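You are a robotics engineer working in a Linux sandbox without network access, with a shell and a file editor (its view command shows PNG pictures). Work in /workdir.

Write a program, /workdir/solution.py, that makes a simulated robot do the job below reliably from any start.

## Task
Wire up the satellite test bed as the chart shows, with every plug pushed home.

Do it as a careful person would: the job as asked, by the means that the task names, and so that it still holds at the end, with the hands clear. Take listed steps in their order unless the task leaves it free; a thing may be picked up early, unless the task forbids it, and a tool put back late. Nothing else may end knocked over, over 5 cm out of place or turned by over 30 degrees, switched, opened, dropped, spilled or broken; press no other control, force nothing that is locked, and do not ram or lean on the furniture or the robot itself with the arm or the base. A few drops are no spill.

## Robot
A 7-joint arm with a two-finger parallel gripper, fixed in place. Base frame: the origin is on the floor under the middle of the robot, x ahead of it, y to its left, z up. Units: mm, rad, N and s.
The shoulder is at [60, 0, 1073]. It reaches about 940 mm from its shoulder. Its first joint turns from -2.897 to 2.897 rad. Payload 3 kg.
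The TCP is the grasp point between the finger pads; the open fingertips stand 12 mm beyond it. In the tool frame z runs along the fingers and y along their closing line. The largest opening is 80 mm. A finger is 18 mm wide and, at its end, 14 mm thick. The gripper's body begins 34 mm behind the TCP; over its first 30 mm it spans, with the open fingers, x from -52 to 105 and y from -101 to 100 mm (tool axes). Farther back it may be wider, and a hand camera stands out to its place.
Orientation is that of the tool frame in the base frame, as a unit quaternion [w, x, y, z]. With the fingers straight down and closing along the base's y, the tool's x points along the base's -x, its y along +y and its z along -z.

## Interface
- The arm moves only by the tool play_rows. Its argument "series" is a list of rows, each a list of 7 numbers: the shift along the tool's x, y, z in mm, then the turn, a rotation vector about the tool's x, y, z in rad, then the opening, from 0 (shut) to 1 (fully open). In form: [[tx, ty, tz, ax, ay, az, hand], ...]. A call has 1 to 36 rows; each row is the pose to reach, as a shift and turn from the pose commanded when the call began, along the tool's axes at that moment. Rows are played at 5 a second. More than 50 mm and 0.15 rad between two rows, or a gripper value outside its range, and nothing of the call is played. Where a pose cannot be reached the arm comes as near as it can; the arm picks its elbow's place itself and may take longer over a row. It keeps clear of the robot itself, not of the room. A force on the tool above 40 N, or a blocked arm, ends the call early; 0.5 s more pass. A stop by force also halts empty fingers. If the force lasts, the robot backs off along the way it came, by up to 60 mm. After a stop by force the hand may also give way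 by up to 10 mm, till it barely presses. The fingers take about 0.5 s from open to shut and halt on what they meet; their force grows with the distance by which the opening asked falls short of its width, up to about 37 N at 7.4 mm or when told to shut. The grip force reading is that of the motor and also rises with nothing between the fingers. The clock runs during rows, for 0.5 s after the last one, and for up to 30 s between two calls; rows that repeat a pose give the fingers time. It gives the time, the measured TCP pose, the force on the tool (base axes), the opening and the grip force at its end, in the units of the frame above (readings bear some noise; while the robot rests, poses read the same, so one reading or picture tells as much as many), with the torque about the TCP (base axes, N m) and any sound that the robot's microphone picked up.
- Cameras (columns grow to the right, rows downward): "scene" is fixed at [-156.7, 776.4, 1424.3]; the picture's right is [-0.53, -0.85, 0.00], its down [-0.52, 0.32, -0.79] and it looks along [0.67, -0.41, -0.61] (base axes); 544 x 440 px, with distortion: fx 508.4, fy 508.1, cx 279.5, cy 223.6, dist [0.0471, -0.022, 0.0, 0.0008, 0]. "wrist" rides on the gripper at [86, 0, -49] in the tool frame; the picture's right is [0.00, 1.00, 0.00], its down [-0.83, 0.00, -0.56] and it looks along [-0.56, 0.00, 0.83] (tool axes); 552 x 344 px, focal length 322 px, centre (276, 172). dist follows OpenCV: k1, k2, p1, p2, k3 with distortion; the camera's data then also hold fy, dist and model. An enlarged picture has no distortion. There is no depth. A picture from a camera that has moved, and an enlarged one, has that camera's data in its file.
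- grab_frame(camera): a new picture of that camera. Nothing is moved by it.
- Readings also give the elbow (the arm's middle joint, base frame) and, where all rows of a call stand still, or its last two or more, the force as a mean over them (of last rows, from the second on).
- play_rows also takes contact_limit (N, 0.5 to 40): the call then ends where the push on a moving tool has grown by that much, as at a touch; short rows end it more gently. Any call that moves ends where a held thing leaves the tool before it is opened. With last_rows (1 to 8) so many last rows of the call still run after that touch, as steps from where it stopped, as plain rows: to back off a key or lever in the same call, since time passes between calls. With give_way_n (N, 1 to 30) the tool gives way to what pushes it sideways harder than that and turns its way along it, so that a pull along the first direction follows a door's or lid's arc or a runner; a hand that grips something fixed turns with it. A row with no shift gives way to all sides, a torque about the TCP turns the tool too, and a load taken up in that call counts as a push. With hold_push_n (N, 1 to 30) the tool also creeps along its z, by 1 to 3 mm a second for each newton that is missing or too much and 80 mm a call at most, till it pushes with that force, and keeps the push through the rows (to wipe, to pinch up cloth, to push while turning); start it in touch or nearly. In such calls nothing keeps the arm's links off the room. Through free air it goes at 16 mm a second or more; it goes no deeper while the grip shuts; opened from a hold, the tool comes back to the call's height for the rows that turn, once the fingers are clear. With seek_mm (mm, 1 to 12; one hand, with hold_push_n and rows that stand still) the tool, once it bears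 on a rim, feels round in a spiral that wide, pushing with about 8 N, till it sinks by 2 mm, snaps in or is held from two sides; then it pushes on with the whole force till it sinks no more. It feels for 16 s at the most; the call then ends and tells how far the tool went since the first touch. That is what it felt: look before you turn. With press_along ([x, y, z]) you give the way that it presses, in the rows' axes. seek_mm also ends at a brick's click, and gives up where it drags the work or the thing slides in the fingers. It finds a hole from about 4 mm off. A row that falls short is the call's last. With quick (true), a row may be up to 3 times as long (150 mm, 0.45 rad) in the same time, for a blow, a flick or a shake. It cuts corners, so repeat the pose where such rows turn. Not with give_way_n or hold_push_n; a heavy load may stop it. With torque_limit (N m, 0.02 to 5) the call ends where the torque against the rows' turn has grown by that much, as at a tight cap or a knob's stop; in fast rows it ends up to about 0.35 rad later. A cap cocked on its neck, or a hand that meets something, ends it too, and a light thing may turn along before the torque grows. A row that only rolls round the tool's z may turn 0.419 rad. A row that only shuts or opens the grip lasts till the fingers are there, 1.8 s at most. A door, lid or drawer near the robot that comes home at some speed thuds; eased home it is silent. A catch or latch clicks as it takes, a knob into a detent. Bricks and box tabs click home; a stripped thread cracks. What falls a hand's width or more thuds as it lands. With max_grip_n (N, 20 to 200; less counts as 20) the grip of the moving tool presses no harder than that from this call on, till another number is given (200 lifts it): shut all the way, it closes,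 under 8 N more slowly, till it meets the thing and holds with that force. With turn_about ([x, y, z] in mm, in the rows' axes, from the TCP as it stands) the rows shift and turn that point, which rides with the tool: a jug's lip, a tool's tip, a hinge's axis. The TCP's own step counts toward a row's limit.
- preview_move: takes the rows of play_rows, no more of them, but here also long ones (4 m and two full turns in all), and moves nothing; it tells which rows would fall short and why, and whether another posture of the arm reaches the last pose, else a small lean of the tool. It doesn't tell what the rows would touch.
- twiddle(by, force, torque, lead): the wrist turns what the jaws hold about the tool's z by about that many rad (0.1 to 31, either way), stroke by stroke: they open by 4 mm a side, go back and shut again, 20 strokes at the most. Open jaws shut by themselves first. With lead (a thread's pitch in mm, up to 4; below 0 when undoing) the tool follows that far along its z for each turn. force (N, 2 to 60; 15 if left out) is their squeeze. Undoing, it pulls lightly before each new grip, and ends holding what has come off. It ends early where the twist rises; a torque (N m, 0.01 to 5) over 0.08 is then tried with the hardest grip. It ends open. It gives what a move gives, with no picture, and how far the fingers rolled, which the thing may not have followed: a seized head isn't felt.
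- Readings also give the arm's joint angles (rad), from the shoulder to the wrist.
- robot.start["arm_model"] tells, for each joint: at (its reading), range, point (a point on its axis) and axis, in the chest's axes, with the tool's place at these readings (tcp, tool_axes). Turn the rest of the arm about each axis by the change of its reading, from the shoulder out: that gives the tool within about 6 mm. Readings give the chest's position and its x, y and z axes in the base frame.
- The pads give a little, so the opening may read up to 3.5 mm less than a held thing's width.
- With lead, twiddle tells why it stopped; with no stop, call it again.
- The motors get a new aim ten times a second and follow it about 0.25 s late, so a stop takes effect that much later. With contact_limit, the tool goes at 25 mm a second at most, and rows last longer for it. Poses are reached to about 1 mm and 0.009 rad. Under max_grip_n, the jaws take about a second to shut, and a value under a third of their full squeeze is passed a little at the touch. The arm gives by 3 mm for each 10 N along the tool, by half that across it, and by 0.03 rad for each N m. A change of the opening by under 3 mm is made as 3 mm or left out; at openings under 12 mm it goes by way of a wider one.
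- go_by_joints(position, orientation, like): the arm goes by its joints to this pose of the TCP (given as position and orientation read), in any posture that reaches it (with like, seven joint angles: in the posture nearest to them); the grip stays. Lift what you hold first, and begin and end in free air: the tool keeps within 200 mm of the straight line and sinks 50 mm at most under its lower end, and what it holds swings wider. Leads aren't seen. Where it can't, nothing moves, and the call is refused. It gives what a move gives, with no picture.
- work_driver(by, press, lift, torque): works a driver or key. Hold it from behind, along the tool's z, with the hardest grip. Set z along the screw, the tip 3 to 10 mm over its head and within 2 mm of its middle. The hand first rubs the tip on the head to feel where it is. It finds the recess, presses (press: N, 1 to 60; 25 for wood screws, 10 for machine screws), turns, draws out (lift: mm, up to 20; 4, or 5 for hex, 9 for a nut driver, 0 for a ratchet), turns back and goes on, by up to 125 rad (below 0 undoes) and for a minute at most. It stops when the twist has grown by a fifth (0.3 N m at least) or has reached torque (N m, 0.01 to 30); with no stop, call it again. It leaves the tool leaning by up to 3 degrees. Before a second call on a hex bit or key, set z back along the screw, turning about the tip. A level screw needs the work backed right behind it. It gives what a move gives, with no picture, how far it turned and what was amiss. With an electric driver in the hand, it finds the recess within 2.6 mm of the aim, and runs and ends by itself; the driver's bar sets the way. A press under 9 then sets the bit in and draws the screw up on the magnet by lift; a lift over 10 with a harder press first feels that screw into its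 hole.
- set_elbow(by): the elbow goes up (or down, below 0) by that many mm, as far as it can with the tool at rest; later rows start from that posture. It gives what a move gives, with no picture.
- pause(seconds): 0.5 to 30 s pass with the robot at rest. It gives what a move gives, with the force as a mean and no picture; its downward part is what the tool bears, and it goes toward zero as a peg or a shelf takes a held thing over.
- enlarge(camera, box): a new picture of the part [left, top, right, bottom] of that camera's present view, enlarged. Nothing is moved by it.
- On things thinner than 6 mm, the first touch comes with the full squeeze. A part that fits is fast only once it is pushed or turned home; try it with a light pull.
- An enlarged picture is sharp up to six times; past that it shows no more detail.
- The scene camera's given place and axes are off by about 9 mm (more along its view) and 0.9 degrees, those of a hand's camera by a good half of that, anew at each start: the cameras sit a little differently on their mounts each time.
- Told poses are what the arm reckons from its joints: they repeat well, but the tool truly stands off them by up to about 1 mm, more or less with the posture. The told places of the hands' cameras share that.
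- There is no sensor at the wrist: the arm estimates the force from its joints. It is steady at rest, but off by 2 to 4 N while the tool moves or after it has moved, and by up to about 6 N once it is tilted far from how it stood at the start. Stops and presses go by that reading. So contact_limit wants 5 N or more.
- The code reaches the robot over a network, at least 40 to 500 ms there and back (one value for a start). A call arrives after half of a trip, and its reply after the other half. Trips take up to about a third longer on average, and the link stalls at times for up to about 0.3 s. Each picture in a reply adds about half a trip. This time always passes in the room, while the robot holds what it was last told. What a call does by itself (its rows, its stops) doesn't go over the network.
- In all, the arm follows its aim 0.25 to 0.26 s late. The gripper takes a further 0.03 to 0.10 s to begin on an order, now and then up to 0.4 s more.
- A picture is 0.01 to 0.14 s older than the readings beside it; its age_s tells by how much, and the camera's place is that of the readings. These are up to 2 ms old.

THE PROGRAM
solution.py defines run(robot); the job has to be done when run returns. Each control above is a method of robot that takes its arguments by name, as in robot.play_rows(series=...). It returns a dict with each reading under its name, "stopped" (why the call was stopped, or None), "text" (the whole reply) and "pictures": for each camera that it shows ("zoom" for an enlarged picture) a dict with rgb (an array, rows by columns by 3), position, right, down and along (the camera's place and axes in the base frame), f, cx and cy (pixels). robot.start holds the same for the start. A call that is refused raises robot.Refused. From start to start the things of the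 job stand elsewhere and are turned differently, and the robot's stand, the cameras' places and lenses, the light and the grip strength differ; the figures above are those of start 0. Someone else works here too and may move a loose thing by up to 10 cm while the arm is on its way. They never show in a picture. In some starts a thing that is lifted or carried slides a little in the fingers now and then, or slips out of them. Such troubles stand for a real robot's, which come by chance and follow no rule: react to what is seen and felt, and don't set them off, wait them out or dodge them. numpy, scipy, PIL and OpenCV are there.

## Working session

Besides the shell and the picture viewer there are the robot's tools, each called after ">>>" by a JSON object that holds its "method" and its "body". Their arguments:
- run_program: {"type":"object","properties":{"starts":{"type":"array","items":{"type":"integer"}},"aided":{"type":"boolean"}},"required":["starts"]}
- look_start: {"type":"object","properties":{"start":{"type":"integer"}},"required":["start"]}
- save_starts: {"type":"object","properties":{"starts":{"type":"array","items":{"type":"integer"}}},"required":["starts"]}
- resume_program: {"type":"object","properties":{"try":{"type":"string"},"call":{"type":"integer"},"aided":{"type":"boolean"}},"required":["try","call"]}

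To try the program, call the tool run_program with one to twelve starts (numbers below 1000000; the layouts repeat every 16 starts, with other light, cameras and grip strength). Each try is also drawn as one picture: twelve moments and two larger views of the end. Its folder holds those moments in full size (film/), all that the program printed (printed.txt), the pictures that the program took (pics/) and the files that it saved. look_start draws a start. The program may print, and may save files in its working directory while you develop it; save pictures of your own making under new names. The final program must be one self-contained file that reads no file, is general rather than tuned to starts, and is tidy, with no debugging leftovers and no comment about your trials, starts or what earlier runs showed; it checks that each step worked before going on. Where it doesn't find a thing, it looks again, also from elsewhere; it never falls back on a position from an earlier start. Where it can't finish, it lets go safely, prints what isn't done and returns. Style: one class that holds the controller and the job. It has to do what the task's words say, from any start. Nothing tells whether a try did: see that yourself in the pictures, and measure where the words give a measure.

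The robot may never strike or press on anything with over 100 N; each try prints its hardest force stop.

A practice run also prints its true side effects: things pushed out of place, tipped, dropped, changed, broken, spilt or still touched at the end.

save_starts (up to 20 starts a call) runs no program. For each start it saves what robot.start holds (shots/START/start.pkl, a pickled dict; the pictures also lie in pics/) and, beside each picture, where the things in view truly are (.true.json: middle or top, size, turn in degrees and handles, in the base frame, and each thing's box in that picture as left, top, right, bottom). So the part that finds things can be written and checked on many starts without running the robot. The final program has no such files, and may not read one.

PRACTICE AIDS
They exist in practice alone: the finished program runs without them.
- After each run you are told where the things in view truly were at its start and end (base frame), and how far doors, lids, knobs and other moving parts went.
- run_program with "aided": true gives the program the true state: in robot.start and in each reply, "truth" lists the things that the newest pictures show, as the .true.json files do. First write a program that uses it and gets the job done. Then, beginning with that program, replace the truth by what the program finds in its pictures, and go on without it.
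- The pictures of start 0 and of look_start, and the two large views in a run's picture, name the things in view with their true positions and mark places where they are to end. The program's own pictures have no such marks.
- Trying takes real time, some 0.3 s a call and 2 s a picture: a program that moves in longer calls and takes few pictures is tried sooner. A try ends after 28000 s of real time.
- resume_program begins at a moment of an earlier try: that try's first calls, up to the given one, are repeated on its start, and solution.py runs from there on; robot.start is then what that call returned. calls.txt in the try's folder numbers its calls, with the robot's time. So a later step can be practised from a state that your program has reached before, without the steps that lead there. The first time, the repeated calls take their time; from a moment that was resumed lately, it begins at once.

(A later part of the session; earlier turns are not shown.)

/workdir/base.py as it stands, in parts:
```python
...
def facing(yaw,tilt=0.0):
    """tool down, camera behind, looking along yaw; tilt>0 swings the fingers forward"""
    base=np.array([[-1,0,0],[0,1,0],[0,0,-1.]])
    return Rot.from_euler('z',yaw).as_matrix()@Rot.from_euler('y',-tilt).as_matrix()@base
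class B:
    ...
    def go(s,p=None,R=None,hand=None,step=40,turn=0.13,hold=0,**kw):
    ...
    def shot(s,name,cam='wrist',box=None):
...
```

>>> {"method": "run_program", "body": {"starts": [0], "aided": true}}

```text
start 0: the program ran to its end; ended at 41 s after 38 calls; force stops 0; side effects: none; picture: runs/003_start0/film.png
truly, at the start (base frame, mm): yellow coax lead middle [314.0, 332.0, 743.0]; yellow coax plug middle [362.0, 446.0, 747.0], turned -37.0 degrees; yellow coax plug middle [409.0, 411.0, 747.0], turned -37.0 degrees; red power lead middle [244.0, 430.0, 743.0]; red power plug middle [241.0, 551.0, 747.0], turned -13.0 degrees; red power plug middle [299.0, 538.0, 747.0], turned -13.0 degrees; red power lead middle [596.0, 190.0, 744.0]; red power plug middle [609.0, 305.0, 747.0], turned -19.0 degrees; red power plug middle [666.0, 285.0, 747.0], turned -19.0 degrees; red power lead middle [534.0, 129.0, 743.0]; red power plug middle [630.0, 203.0, 747.0], turned -67.0 degrees; red power plug middle [653.0, 148.0, 747.0], turned -67.0 degrees; blue data lead middle [457.0, 288.0, 743.0]; blue data plug middle [486.0, 405.0, 747.0], turned -28.0 degrees; blue data plug middle [539.0, 377.0, 747.0], turned -28.0 degrees; blue data lead middle [737.0, 34.0, 743.0]
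truly, at the end (base frame, mm): yellow coax lead middle [314.0, 332.0, 743.0]; yellow coax plug middle [362.0, 446.0, 747.0], turned -37.0 degrees; red power lead middle [244.0, 430.0, 743.0]; red power plug middle [241.0, 551.0, 747.0], turned -13.0 degrees; red power plug middle [299.0, 538.0, 747.0], turned -13.0 degrees; red power lead middle [534.0, 129.0, 743.0]; blue data lead middle [737.0, 34.0, 743.0]; blue data plug middle [819.0, 122.0, 747.0], turned -57.0 degrees; blue data plug middle [852.0, 72.0, 747.0], turned -57.0 degrees; wiring chart middle [697.0, 647.0, 873.0], turned -62.0 degrees
1, -0.145, 0.342, 2.175, 0.01, 1.248, -0.26]
elbow: [85.1, 33.9, 1396.9]
joints allow a turn about the tool's z of: [2.269, -3.316]
chest position: [0.1, -0.0, 1073.1]
chest axes: [[1.0, 0.0001, 0.0], [-0.0001, 1.0, 0.0], [0.0, 0.0, 1.0]]
dict_keys([])
shot over real 0.5 (344, 552, 3)
shot over_z real 0.4 (344, 552, 3)
go [ 520.8  307.1 1000. ] err [-0.  -0.5  0.6] [0.09 1.5  4.8 ] F [-1.8, -0.4, -0.5] gap 79.9 0.1 None t 4.9 real 1.0
shot chart real 0.7 (344, 552, 3)
shot chart_z real 0.6 (344, 552, 3)
go [389.59 531.12 850.  ] err [ 1.41  0.18 -0.7 ] [-5.19 -2.19 -4.67] F [0.7, -0.7, 0.2] gap 79.9 0.1 None t 7.6 real 1.1
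shot row0 real 0.5 (344, 552, 3)
shot row0_z real 0.4 (344, 552, 3)
go [511.88 413.03 850.  ] err [-0.38  0.07 -0.5 ] [ 5.97  6.66 -0.62] F [-1.8, 0.2, -1.1] gap 79.9 0.1 None t 9.7 real 0.8
shot row1 real 0.4 (344, 552, 3)
shot row1_z real 0.4 (344, 552, 3)
go [626.97 301.88 850.  ] err [0.43 0.62 0.1 ] [ 5.04 -6.93  0.97] F [-1.3, 0.0, -1.6] gap 79.9 0.1 None t 11.9 real 0.9
shot row2 real 0.4 (344, 552, 3)
shot row2_z real 0.4 (344, 552, 3)
go [749.26 183.79 850.  ] err [0.74 0.61 0.5 ] [-1.05  1.3   4.84] F [-0.2, -0.9, -1.4] gap 79.9 0.0 None t 14.1 real 0.8
shot row3 real 0.4 (344, 552, 3)
shot row3_z real 0.5 (344, 552, 3)
go [449.87 521.56 785.  ] err [ 1.03  0.64 -1.  ] [-5.19 -2.19 -4.67] F [-1.3, -1.3, 0.3] gap 79.9 0.1 None t 17.6 real 1.4
shot near real 0.5 (344, 552, 3)
shot near_z real 0.5 (344, 552, 3)
shot sc real 0.7 (440, 544, 3)
go [486. 405. 810.] err [-0.6 -0.7 -0.7] [4.11 4.8  4.57] F [-0.5, 0.1, 0.5] gap 79.9 0.1 None t 19.8 real 0.7
shot pb real 0.4 (344, 552, 3)
shot pb_z real 0.4 (344, 552, 3)
go [486. 405. 810.] err [1.2 0.4 0.1] [-3.43 -2.88 -5.55] F [0.4, -1.4, -0.3] gap 79.9 0.0 None t 23.9 real 1.7
shot sb_z real 0.5 (344, 552, 3)
go [362. 446. 810.] err [-0.8 -0.1  0.2] [-1.79 -0.89  5.85] F [0.8, -0.6, 0.1] gap 79.9 0.0 None t 27.7 real 1.6
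shot py real 0.4 (344, 552, 3)
shot py_z real 0.4 (344, 552, 3)
go [362. 446. 810.] err [ 0.  -0.2  0.3] [ 1.77 -0.94 -6.  ] F [0.4, -0.5, -0.6] gap 79.9 0.1 None t 31.9 real 1.6
shot sy_z real 0.5 (344, 552, 3)
go [299. 538. 810.] err [-0.8  0.   0.4] [ 2.81 -0.32  8.7 ] F [0.6, -1.7, 0.1] gap 79.9 0.0 None t 36.4 real 1.8
shot pr real 0.5 (344, 552, 3)
shot pr_z real 0.4 (344, 552, 3)
go [299. 538. 810.] err [ 0.9  0.  -0.3] [  0.55   1.92 -13.41] F [-0.2, -0.3, -1.2] gap 79.9 0.0 None t 40.5 real 1.7
shot sr_z real 0.5 (344, 552, 3)
shot sc2 real 0.5 (440, 544, 3)
```

```bash
cd /workdir; cat > mont.py <<'EOF'
import sys,cv2,numpy as np
def mont(ims,out,cols=3,scale=1.0,labels=None):
    ims=[cv2.resize(i,None,fx=scale,fy=scale,interpolation=cv2.INTER_AREA if scale<1 else cv2.INTER_CUBIC) for i in ims]
    H=max(i.shape[0] for i in ims);W=max(i.shape[1] for i in ims)
    ims=[np.pad(i,((0,H-i.shape[0]+2),(0,W-i.shape[1]+2),(0,0))) for i in ims]
    if labels:
        for i,l in zip(ims,labels): cv2.putText(i,l,(3,14),0,0.5,(0,0,0),3);cv2.putText(i,l,(3,14),0,0.5,(0,255,0),1)
    while len(ims)%cols: ims.append(np.zeros_like(ims[0]))
    cv2.imwrite(out,np.vstack([np.hstack(ims[i:i+cols]) for i in range(0,len(ims),cols)]))
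if __name__=='__main__':
    out,cols,scale=sys.argv[1],int(sys.argv[2]),float(sys.argv[3]); fs=sys.argv[4:]
    mont([cv2.imread(f) for f in fs],out,cols,scale,[f.split('/')[-1][:-4] for f in fs])
EOF
cd runs/003_start0; ls . pics film| head -120 | tr '\n' ' '; head -c 1200 printed.txt; head -5 calls.txt | cut -c1-300; python3 ../../mont.py ../../v/a.png 3 1.1 my_over.png my_over_z.png my_chart.png my_row0.png my_row0_z.png my_row1_z.png my_row2_z.png my_row3_z.png my_near.png my_near_z.png my_sc.png my_chart_z.png;  python3 ../../mont.py ../../v/b.png 3 1.1 my_pb.png my_pb_z.png my_sb_z.png my_py.png my_py_z.png my_sy_z.png my_pr.png my_pr_z.png my_sr_z.png
```

```text
.: calls.txt film film.png log.pkl my_chart.png my_chart_z.png my_near.png my_near_z.png my_over.png my_over_z.png my_pb.png my_pb_z.png my_pr.png my_pr_z.png my_py.png my_py_z.png my_row0.png my_row0_z.png my_row1.png my_row1_z.png my_row2.png my_row2_z.png my_row3.png my_row3_z.png my_sb_z.png my_sc.png my_sc2.png my_sr_z.png my_sy_z.png pics printed.txt solution.py  film: 00_0s.png 01_5s.png 02_10s.png 03_10s.png 04_18s.png 05_18s.png 06_24s.png 07_32s.png 08_41s.png 09_41s.png 10_41s.png 11_41s.png  pics: 000_scene.json 000_scene.png 000_wrist.json 000_wrist.png 002_wrist.json 002_wrist.png 003_zoom.json 003_zoom.png 005_wrist.json 005_wrist.png 007_zoom.json 007_zoom.png 009_wrist.json 009_wrist.png 010_zoom.json 010_zoom.png 012_wrist.json 012_wrist.png 013_zoom.json 013_zoom.png 016_wrist.json 016_wrist.png 017_zoom.json 017_zoom.png 019_wrist.json 019_wrist.png 020_zoom.json 020_zoom.png 023_wrist.json 023_wrist.png 024_zoom.json 024_zoom.png 025_scene.json 025_scene.png 027_wrist.json 027_wrist.png 028_zoom.json 028_zoom.png 031_zoom.json 031_zoom.png 033_wrist.json 033_wrist.png 034_zoom.json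 034_zoom.png 037_zoom.json 037_zoom.png 039_wrist.json 039_wrist.png 040_zoom.json 040_zoom.png 043_zoom.json 043_zoom.png 044_scene.json 044_scene.png dict_keys(['stopped', 'text', 'time', 'position', 'orientation', 'ft_force', 'wrist_torque', 'finger_gap', 'gripper_force', 'joint angles', 'elbow', 'chest position', 'chest axes', 'truth', 'pictures', 'arm_model'])
go [ 465.23  249.55 1080.  ] err [-0.43  0.85  0.1 ] [-1.43 -0.56 -1.13] F [-0.3, -0.7, -0.9] gap 79.9 0.1 None t 2.5 real 1.3
time: 2.5
position: [464.8, 250.4, 1080.1]
orientation: [-0.069, -0.389, 0.918, -0.03]
ft_force: [-0.3, -0.7, -0.9]
wrist_torque: [0.03, 0.06, -0.03]
finger_gap: 79.9
gripper_force: 0.1
joint angles: [0.211, -0.145, 0.342, 2.175, 0.01, 1.248, -0.26]
elbow: [85.1, 33.9, 1396.9]
joints allow a turn about the tool's z of: [2.269, -3.316]
chest position: [0.1, -0.0, 1073.1]
chest axes: [[1.0, 0.0001, 0.0], [-0.0001, 1.0, 0.0], [0.0, 0.0, 1.0]]
dict_keys([])
shot over real 0.5 (344, 552, 3)
shot over_z real 0.4 (344, 552, 3)
go [ 520.8  307.1 1000. ] err [-0.  -0.5  0.6] [0.09 1.5  4.8 ] F [-1.8, -0.4, -0.5] gap 79.9 0.1 None t 4.9 real 1.0
shot chart real 0.7 (344, 552, 3)
shot chart_z real 0.6 (344, 552, 3)
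go [389.59 531.12 850.  ] err [ 1.41  0.18 -0.7 ] [-5.19 -2.19 -4.67] F [0.7, -0.7, 0.2] gap 79.9 0.1 None t 7.6 real 1.1
shot row0 real 0.5 (31 2.5 s play_rows
2 2.7 s grab_frame
3 2.9 s enlarge
4 4.9 s play_rows
5 5.0 s grab_frame
```

View /workdir/v/a.png

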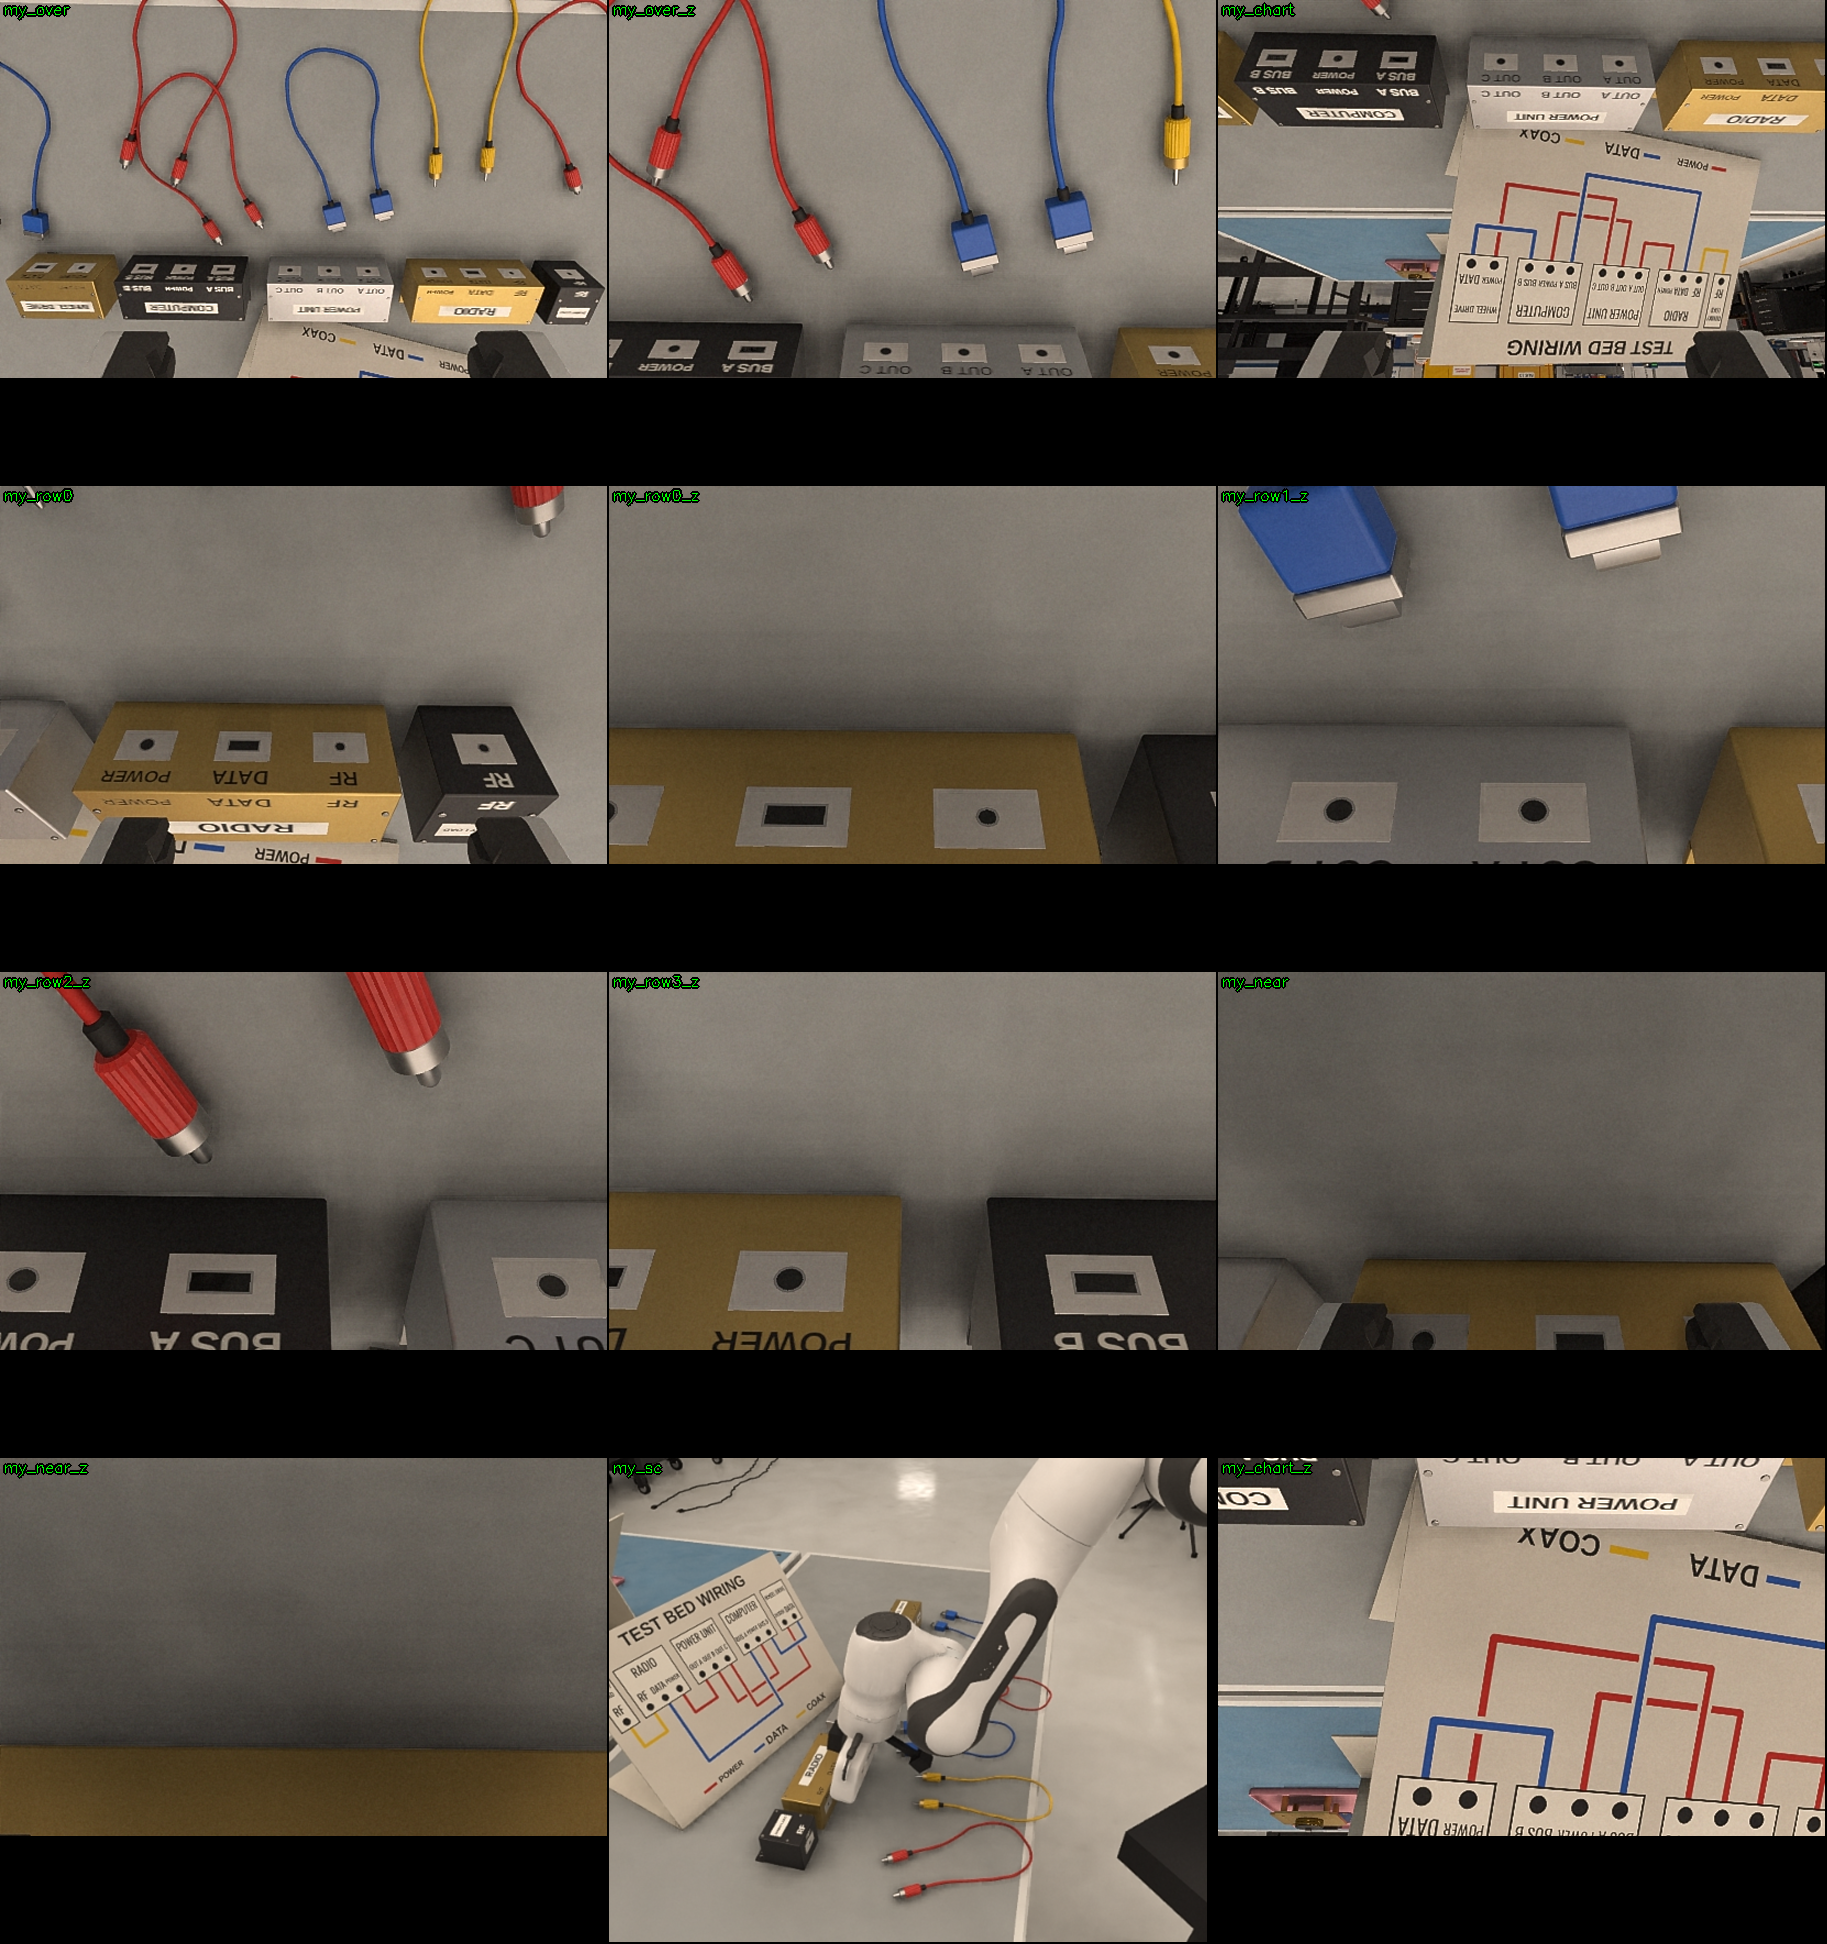

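View /workdir/v/b.png

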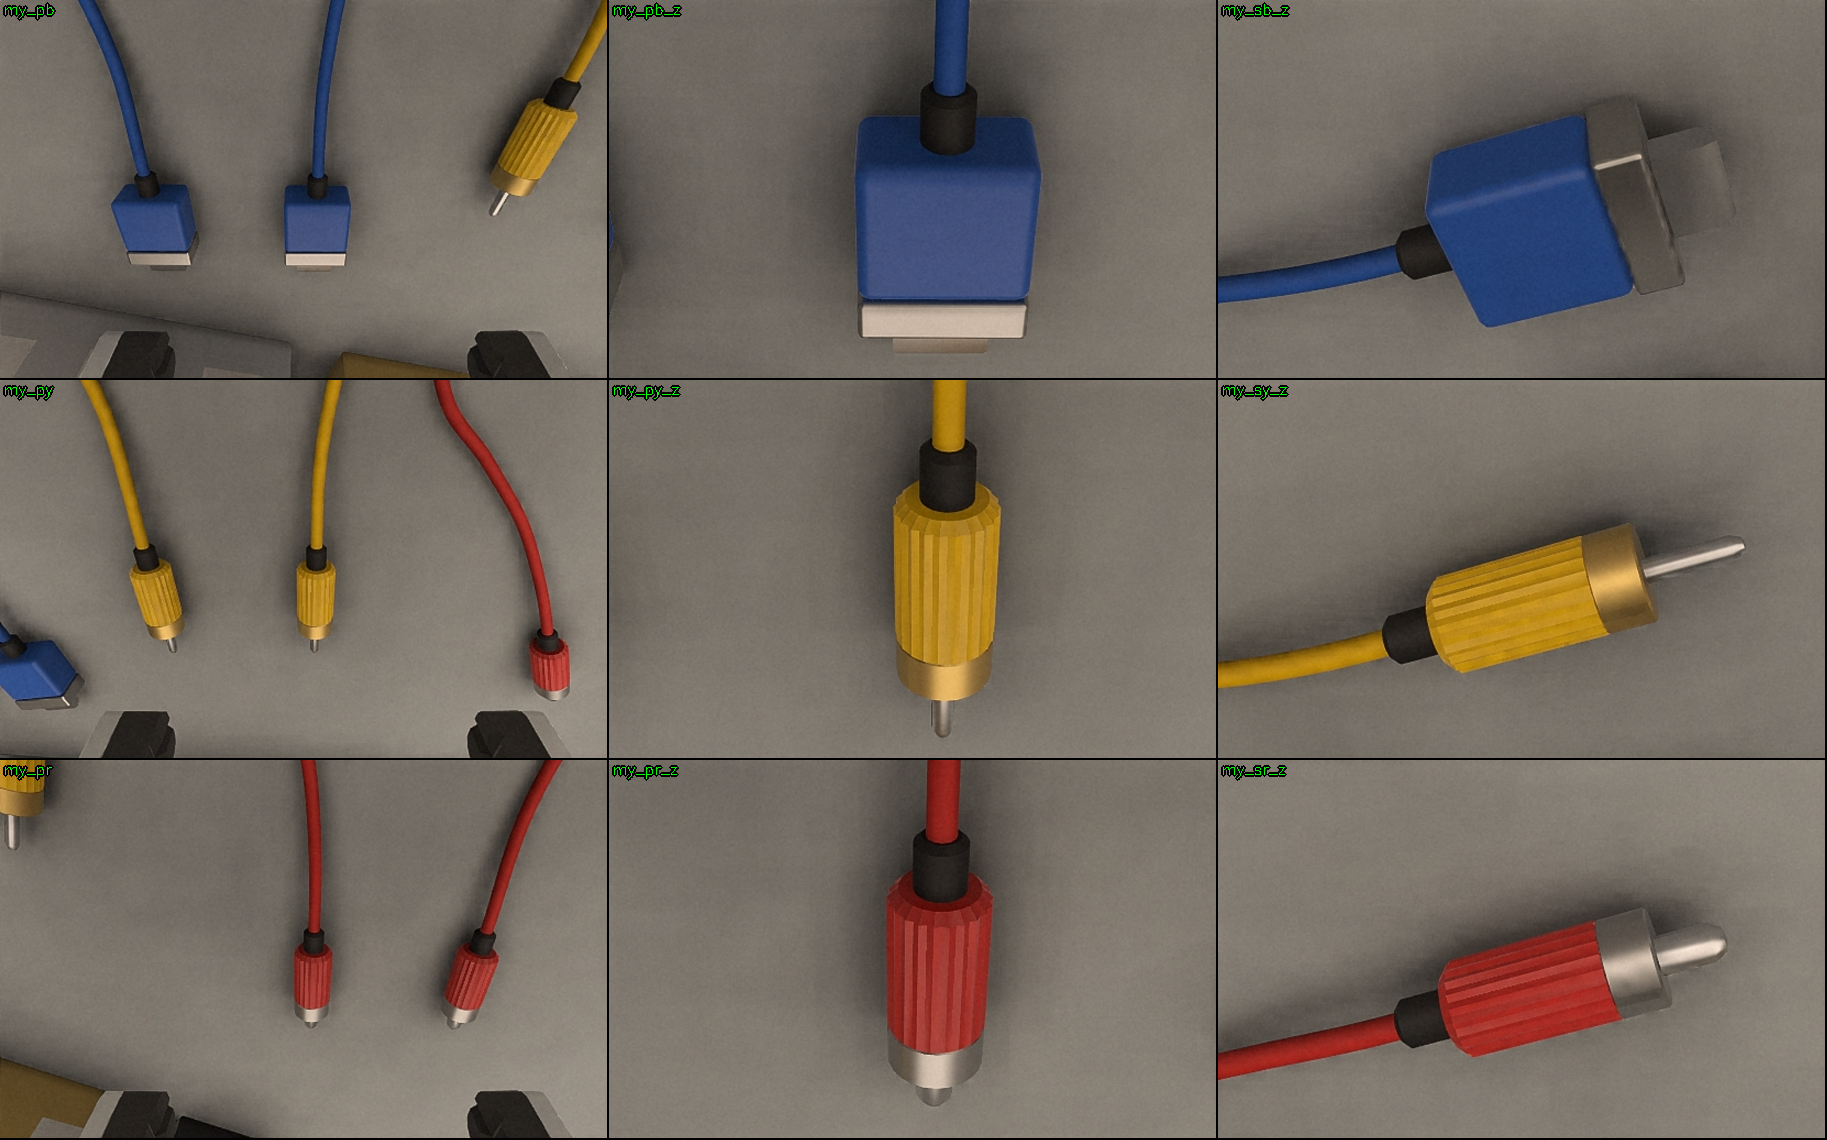

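```bash
cd /workdir; cat > ex1.py <<'EOF'
from base import *
from scipy.optimize import least_squares
from mont import mont
L={e['name']:e for e in pickle.load(open('runs/003_start0/log.pkl','rb'))}
print({k:v for k,v in L['row0_z']['pic'].items() if k!='rgb'})
print({k:v for k,v in L['pb_z']['pic'].items() if k!='rgb'})
def proj(c,P):
    d=P-c['position']; z=d@c['along']
    return np.stack([c['cx']+c['f']*(d@c['right'])/z,c['cy']+c['f']*(d@c['down'])/z],-1)
yaw=np.radians(46)
n=np.array([np.cos(yaw),np.sin(yaw),0]); l=np.array([-n[1],n[0],0]); c=np.array([625,415,0.]); Z=np.array([0,0,1.])
s,z=np.meshgrid(np.arange(-400,400,0.45),np.arange(810,730,-0.45))
P=c-l*s[...,None]+Z*z[...,None]
ims=[]
for k in ['over','over_z','chart','row0','row1','row2','row3','near']:
    uv=proj(L[k]['pic'],P).astype(np.float32)-0.5
    ims.append(cv2.remap(np.array(L[k]['pic']['rgb'],np.uint8),uv[...,0],uv[...,1],cv2.INTER_CUBIC)[:,:,::-1])
mont(ims,'v/a.png',1)
EOF
python3 ex1.py
```

```text
{'position': array([325.4, 464.7, 880. ]), 'right': array([-0.72,  0.7 , -0.  ]), 'down': array([0.49, 0.5 , 0.71]), 'along': array([ 0.5 ,  0.51, -0.7 ]), 'f': 644.4, 'cx': 276.0, 'cy': 172.0, 'age_s': 0.049}
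{'position': array([446.1, 329. , 858.3]), 'right': array([-0.89,  0.46,  0.  ]), 'down': array([0.39, 0.73, 0.56]), 'along': array([ 0.26,  0.5 , -0.83]), 'f': 886.7, 'cx': 276.0, 'cy': 115.6, 'age_s': 0.049}
```

View /workdir/v/a.png

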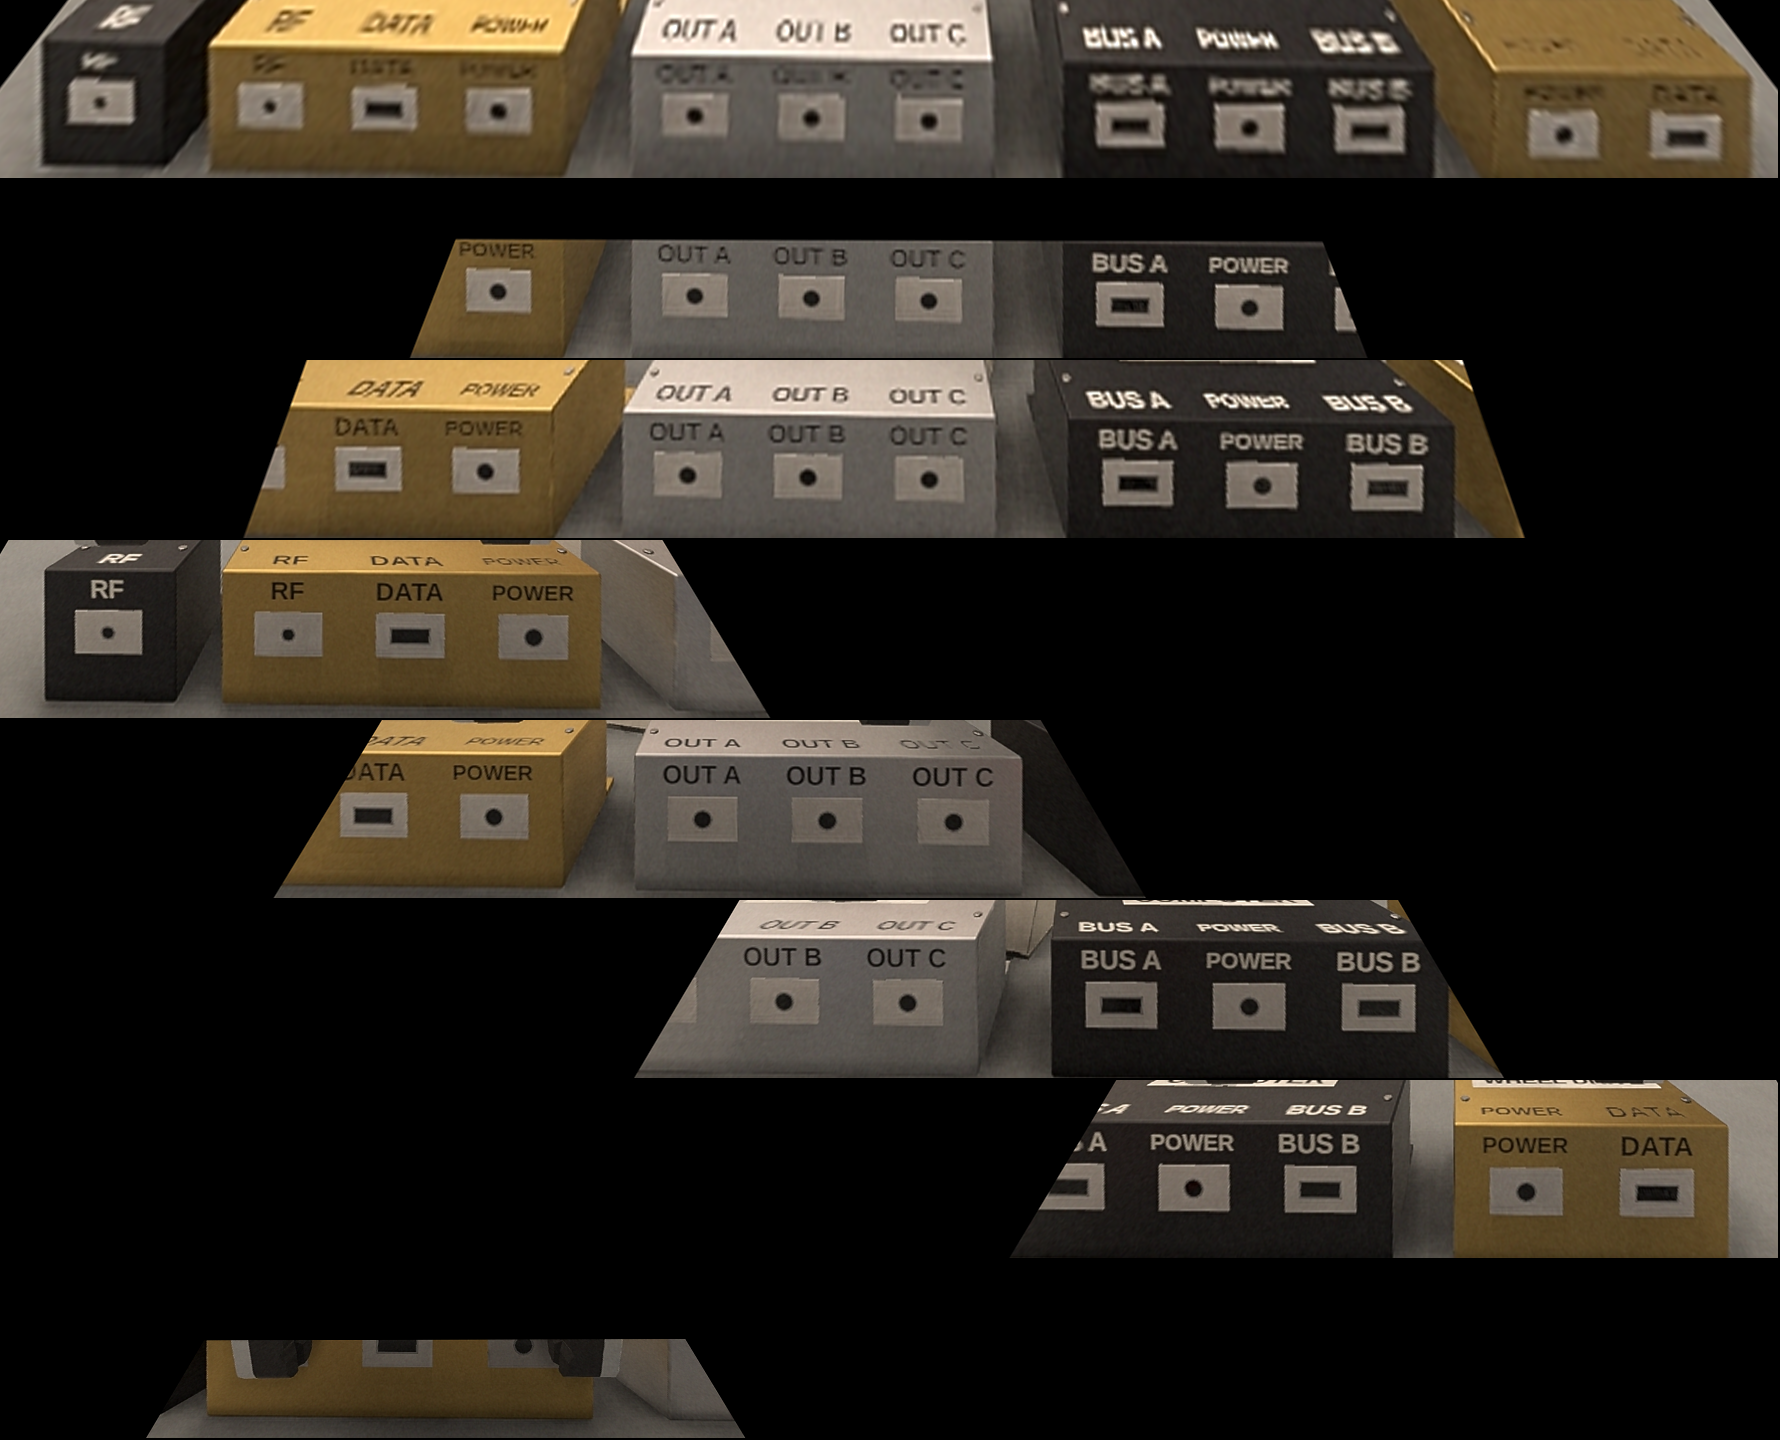

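```bash
cd /workdir; cat > vis.py <<'EOF'
from scipy.optimize import least_squares
from scipy import ndimage as ndi
import itertools
UP=np.array([0,0,1.])
class View:
    def __init__(s,pic):
        s.rgb=np.asarray(pic['rgb'],np.uint8); s.f=pic['f']; s.c=np.array([pic['cx'],pic['cy']])-0.5
        s.p0=np.array(pic['position'],float)
        s.R0=Rot.from_matrix(np.column_stack([pic['right'],pic['down'],pic['along']])).as_matrix()
        s.p,s.R=s.p0,s.R0
    def mount(s,m):
        s.p=s.p0+s.R0@m[:3]; s.R=s.R0@Rot.from_rotvec(m[3:6]).as_matrix(); return s
    def proj(s,P):
        d=(P-s.p)@s.R
        return s.c+s.f*d[...,:2]/np.maximum(d[...,2:],1.)
    def ray(s,uv):
        q=(np.asarray(uv,float)-s.c)/s.f
        return np.concatenate([q,np.ones_like(q[...,:1])],-1)@s.R.T
    def hit(s,uv,z):
        r=s.ray(uv); return s.p+r*(z-s.p[2])/r[...,2:]
    def sample(s,P,img=None):
        uv=s.proj(P).astype(np.float32)
        return cv2.remap(s.rgb if img is None else img,uv[...,0],uv[...,1],cv2.INTER_LINEAR)
def gold_pair(v,span=535.):
    rgb=cv2.GaussianBlur(v.rgb,(0,0),1).astype(np.float32)
    grey=np.median((rgb+1)/(rgb.mean(2,keepdims=True)+1),axis=(0,1))
    hsv=cv2.cvtColor((rgb/grey).astype(np.float32),cv2.COLOR_RGB2HSV)
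    m=((hsv[...,0]>30)&(hsv[...,0]<58)&(hsv[...,1]>0.3)&(hsv[...,2]>40)).astype(np.uint8)
    m=cv2.morphologyEx(m,cv2.MORPH_CLOSE,np.ones((3,3),np.uint8))
    m=cv2.morphologyEx(ndi.binary_fill_holes(m).astype(np.uint8),cv2.MORPH_OPEN,np.ones((9,9),np.uint8))
    n,lab,st,cen=cv2.connectedComponentsWithStats(m)
    best=None
    for i,j in itertools.combinations(range(1,n),2):
        r=v.ray(cen[[i,j]])
        if r[:,2].max()>-0.1: continue
        r=r/-r[:,2:]
        drop=span/np.linalg.norm(r[0]-r[1])
        P=v.p+r*drop
        area=st[[i,j],4]*(((P-v.p)@v.R[:,2])/v.f)**2
        mid=P.mean(0)
        if area.min()<2500 or area.max()>22000 or not 400<np.hypot(*mid[:2])<1100 or not 500<mid[2]<1000: continue
        if best is None or area.min()>best[0]:
            nrm=np.cross(UP,P[0]-P[1])/span; nrm*=np.sign(nrm@mid)
            best=(area.min(),mid,np.arctan2(nrm[1],nrm[0]),area)
    return best
EOF
cat > ex2.py <<'EOF'
from base import *
exec(open('vis.py').read())
for i in range(16):
    d=pickle.load(open(f'shots/{i}/start.pkl','rb'))
    print(i,gold_pair(View(d['pictures']['scene'])),gold_pair(View(d['pictures']['wrist'])))
EOF
python3 ex2.py
```

```text
0 None None
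1 (np.float64(3841.5243553968116), array([615.07, 530.46, 746.36]), np.float64(0.742287077628041), array([ 3841.52, 14322.9 ])) None
2 (np.float64(2918.2601492848185), array([594.43, 425.26, 765.03]), np.float64(0.7606022594808669), array([ 2918.26, 10874.26])) None
3 (np.float64(8172.85101868704), array([ 803.63, -124.44,  764.43]), np.float64(0.022773958875999673), array([8172.85, 9882.26])) (np.float64(8904.128737693423), array([ 793.74, -140.89,  765.51]), np.float64(-0.016190534112524472), array([13952.52,  8904.13]))
4 (np.float64(7660.044704687841), array([ 782.12, -146.82,  764.09]), np.float64(0.0011879773645698051), array([7660.04, 9479.13])) None
5 (np.float64(6391.110628083424), array([556.26, 568.39, 750.44]), np.float64(0.8154065768021785), array([6391.11, 8560.65])) None
6 (np.float64(5095.844517416187), array([661.99, 442.61, 746.24]), np.float64(0.7588163202891236), array([ 5095.84, 14050.98])) None
7 (np.float64(8923.13417605677), array([583.95, 545.44, 751.32]), np.float64(0.7913324662357247), array([8923.13, 9876.82])) (np.float64(4876.893692029051), array([660.2 , 538.96, 722.1 ]), np.float64(0.7741865527884957), array([8586.71, 4876.89]))
8 (np.float64(3823.3923777682835), array([606.41, 519.42, 741.87]), np.float64(0.7448530929782318), array([ 3823.39, 13241.98])) None
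9 (np.float64(3105.354380367433), array([737.02, -93.47, 773.86]), np.float64(-0.010608230684822013), array([ 3105.35, 11569.03])) (np.float64(9542.732462456099), array([749.96, -90.98, 770.28]), np.float64(0.003926488398788753), array([ 9542.73, 14612.8 ]))
10 None None
11 (np.float64(3330.5666978755944), array([609.13, 452.65, 769.75]), np.float64(0.7803196775613637), array([ 3330.57, 12388.49])) (np.float64(6645.566184717879), array([646.14, 460.49, 724.38]), np.float64(0.7876335341892287), array([6645.57, 8305.01]))
12 None None
13 (np.float64(2776.1288395835163), array([647.18, 381.51, 776.98]), np.float64(0.7645777392691501), array([ 2776.13, 11825.68])) None
14 (np.float64(2980.521778515715), array([563.53, 507.  , 769.57]), np.float64(0.7844178180176938), array([ 2980.52, 12360.51])) None
15 (np.float64(5266.078076966177), array([627.5 , 460.48, 788.06]), np.float64(0.7876263329181143), array([5266.08, 7287.57])) None
```

```bash
cd /workdir; sed -i 's/MORPH_CLOSE,np.ones((3,3)/MORPH_CLOSE,np.ones((7,7)/; s/area.min()<2500/area.min()<1800/; s/span=535./span=525./' vis.py; python3 ex2.py | cut -c1-200
cat base.py vis.py > solution.py; cat >> solution.py <<'EOF'
def run(robot):
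    b=B(robot)
    _,c,yaw,_=gold_pair(View(robot.start['pictures']['scene']))
    for it in range(2):
        n=np.array([np.cos(yaw),np.sin(yaw),0]); l=np.array([-n[1],n[0],0]); Z=UP
        c=c-n*20+l*50
        if it: break
        b.go(c-n*260+Z*330,facing(yaw,0.1)); b.shot('over')
        g=gold_pair(View(b.log[-1]['pic'])); print(g)
        _,c,yaw,_=g
    b.log[0]['c']=c; b.log[0]['yaw']=yaw
    b.go(c-n*150+Z*230,facing(yaw,0.6)); b.shot('chart')
    def aim(a,dist,dyaw,tilt):
        R=facing(yaw+dyaw,tilt)
        b.go(c+l*a-R@(np.array([85.3,0,-48.8])+dist*np.array([-0.562,0,0.827])),R)
    k=0
    for a,dist,dyaw,tilt in [(0,330,0,0.3),(230,230,0.5,0.3),(250,200,0,0.3),(200,210,-0.4,0.1),(100,200,0,0.0),(0,210,0.5,0.2),(0,200,0,0.4),(0,210,-0.5,0.2),(-100,200,0,0.),(-200,210,0.4,0.1),(-250,200,0,0.3),(-230,230,-0.5,0.3)]:
        aim(a,dist,dyaw,tilt); b.shot(f's{k}'); k+=1
        print(b.o['joint angles'])
    for k,a in enumerate([-250,0,250]):
        b.go(c+l*a-n*200+Z*230,facing(yaw,-0.45)); b.shot(f'top{k}')
    for h in [0.0,0.175,0.3,0.6]:
        b.go(hand=h); b.shot(f'f{h}')
EOF
```

```text
0 (np.float64(3242.9625835449874), array([629.86, 395.88, 802.62]), np.float64(0.7897965774615364), array([3242.96, 9579.97])) None
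1 (np.float64(3753.715119656595), array([597.57, 527.79, 759.88]), np.float64(0.7415157679182952), array([ 3753.72, 13790.89])) None
2 (np.float64(3872.4740681592702), array([561.99, 423.71, 775.26]), np.float64(0.7512562754303059), array([ 3872.47, 10376.35])) None
3 (np.float64(8125.890216595287), array([ 791.96, -136.35,  774.49]), np.float64(0.022351582024007402), array([8125.89, 9539.14])) (np.float64(8729.260922407042), array([ 784.77, -138.26,  771.98]), n
4 (np.float64(8520.715491235149), array([ 777.12, -154.42,  769.28]), np.float64(0.010909287141080564), array([8520.72, 9410.38])) None
5 (np.float64(6264.526365288943), array([558.5 , 561.05, 754.25]), np.float64(0.8287849195891127), array([6264.53, 9358.85])) None
6 (np.float64(7125.5919935809425), array([647.42, 442.39, 771.79]), np.float64(0.7813521176235944), array([ 7125.59, 13839.33])) None
7 (np.float64(8981.739467838877), array([586.41, 531.97, 765.63]), np.float64(0.7949777906898267), array([8981.74, 9569.88])) (np.float64(4852.104774006505), array([649.58, 534.35, 730.46]), np.float6
8 (np.float64(5550.559947280511), array([591.32, 526.02, 761.32]), np.float64(0.7654584617548778), array([ 5550.56, 12682.1 ])) None
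9 (np.float64(3196.087140330625), array([726.17, -79.72, 780.75]), np.float64(-0.014175681990783805), array([ 3196.09, 11159.98])) (np.float64(9189.538246434098), array([742.69, -92.8 , 777.39]), np.f
10 (np.float64(3409.8936739302226), array([468.89, 507.66, 793.19]), np.float64(0.7813143500087593), array([ 3409.89, 10451.97])) None
11 (np.float64(4709.657354847317), array([591.59, 459.09, 784.81]), np.float64(0.8013066822401643), array([ 4709.66, 11762.64])) (np.float64(6502.490121495488), array([639.91, 458.25, 731.65]), np.flo
12 (np.float64(2222.3662698889475), array([692.94, 409.84, 768.91]), np.float64(0.764110901387192), array([ 2222.37, 10806.17])) None
13 (np.float64(4097.2374261003815), array([636.9 , 391.25, 788.18]), np.float64(0.7891596245290489), array([ 4097.24, 11376.47])) None
14 (np.float64(3319.363009307071), array([553.91, 511.73, 779.04]), np.float64(0.7887821866561785), array([ 3319.36, 12075.11])) None
15 (np.float64(5155.4185258897605), array([629.91, 455.1 , 790.93]), np.float64(0.7999234981822779), array([5155.42, 8000.39])) None
```

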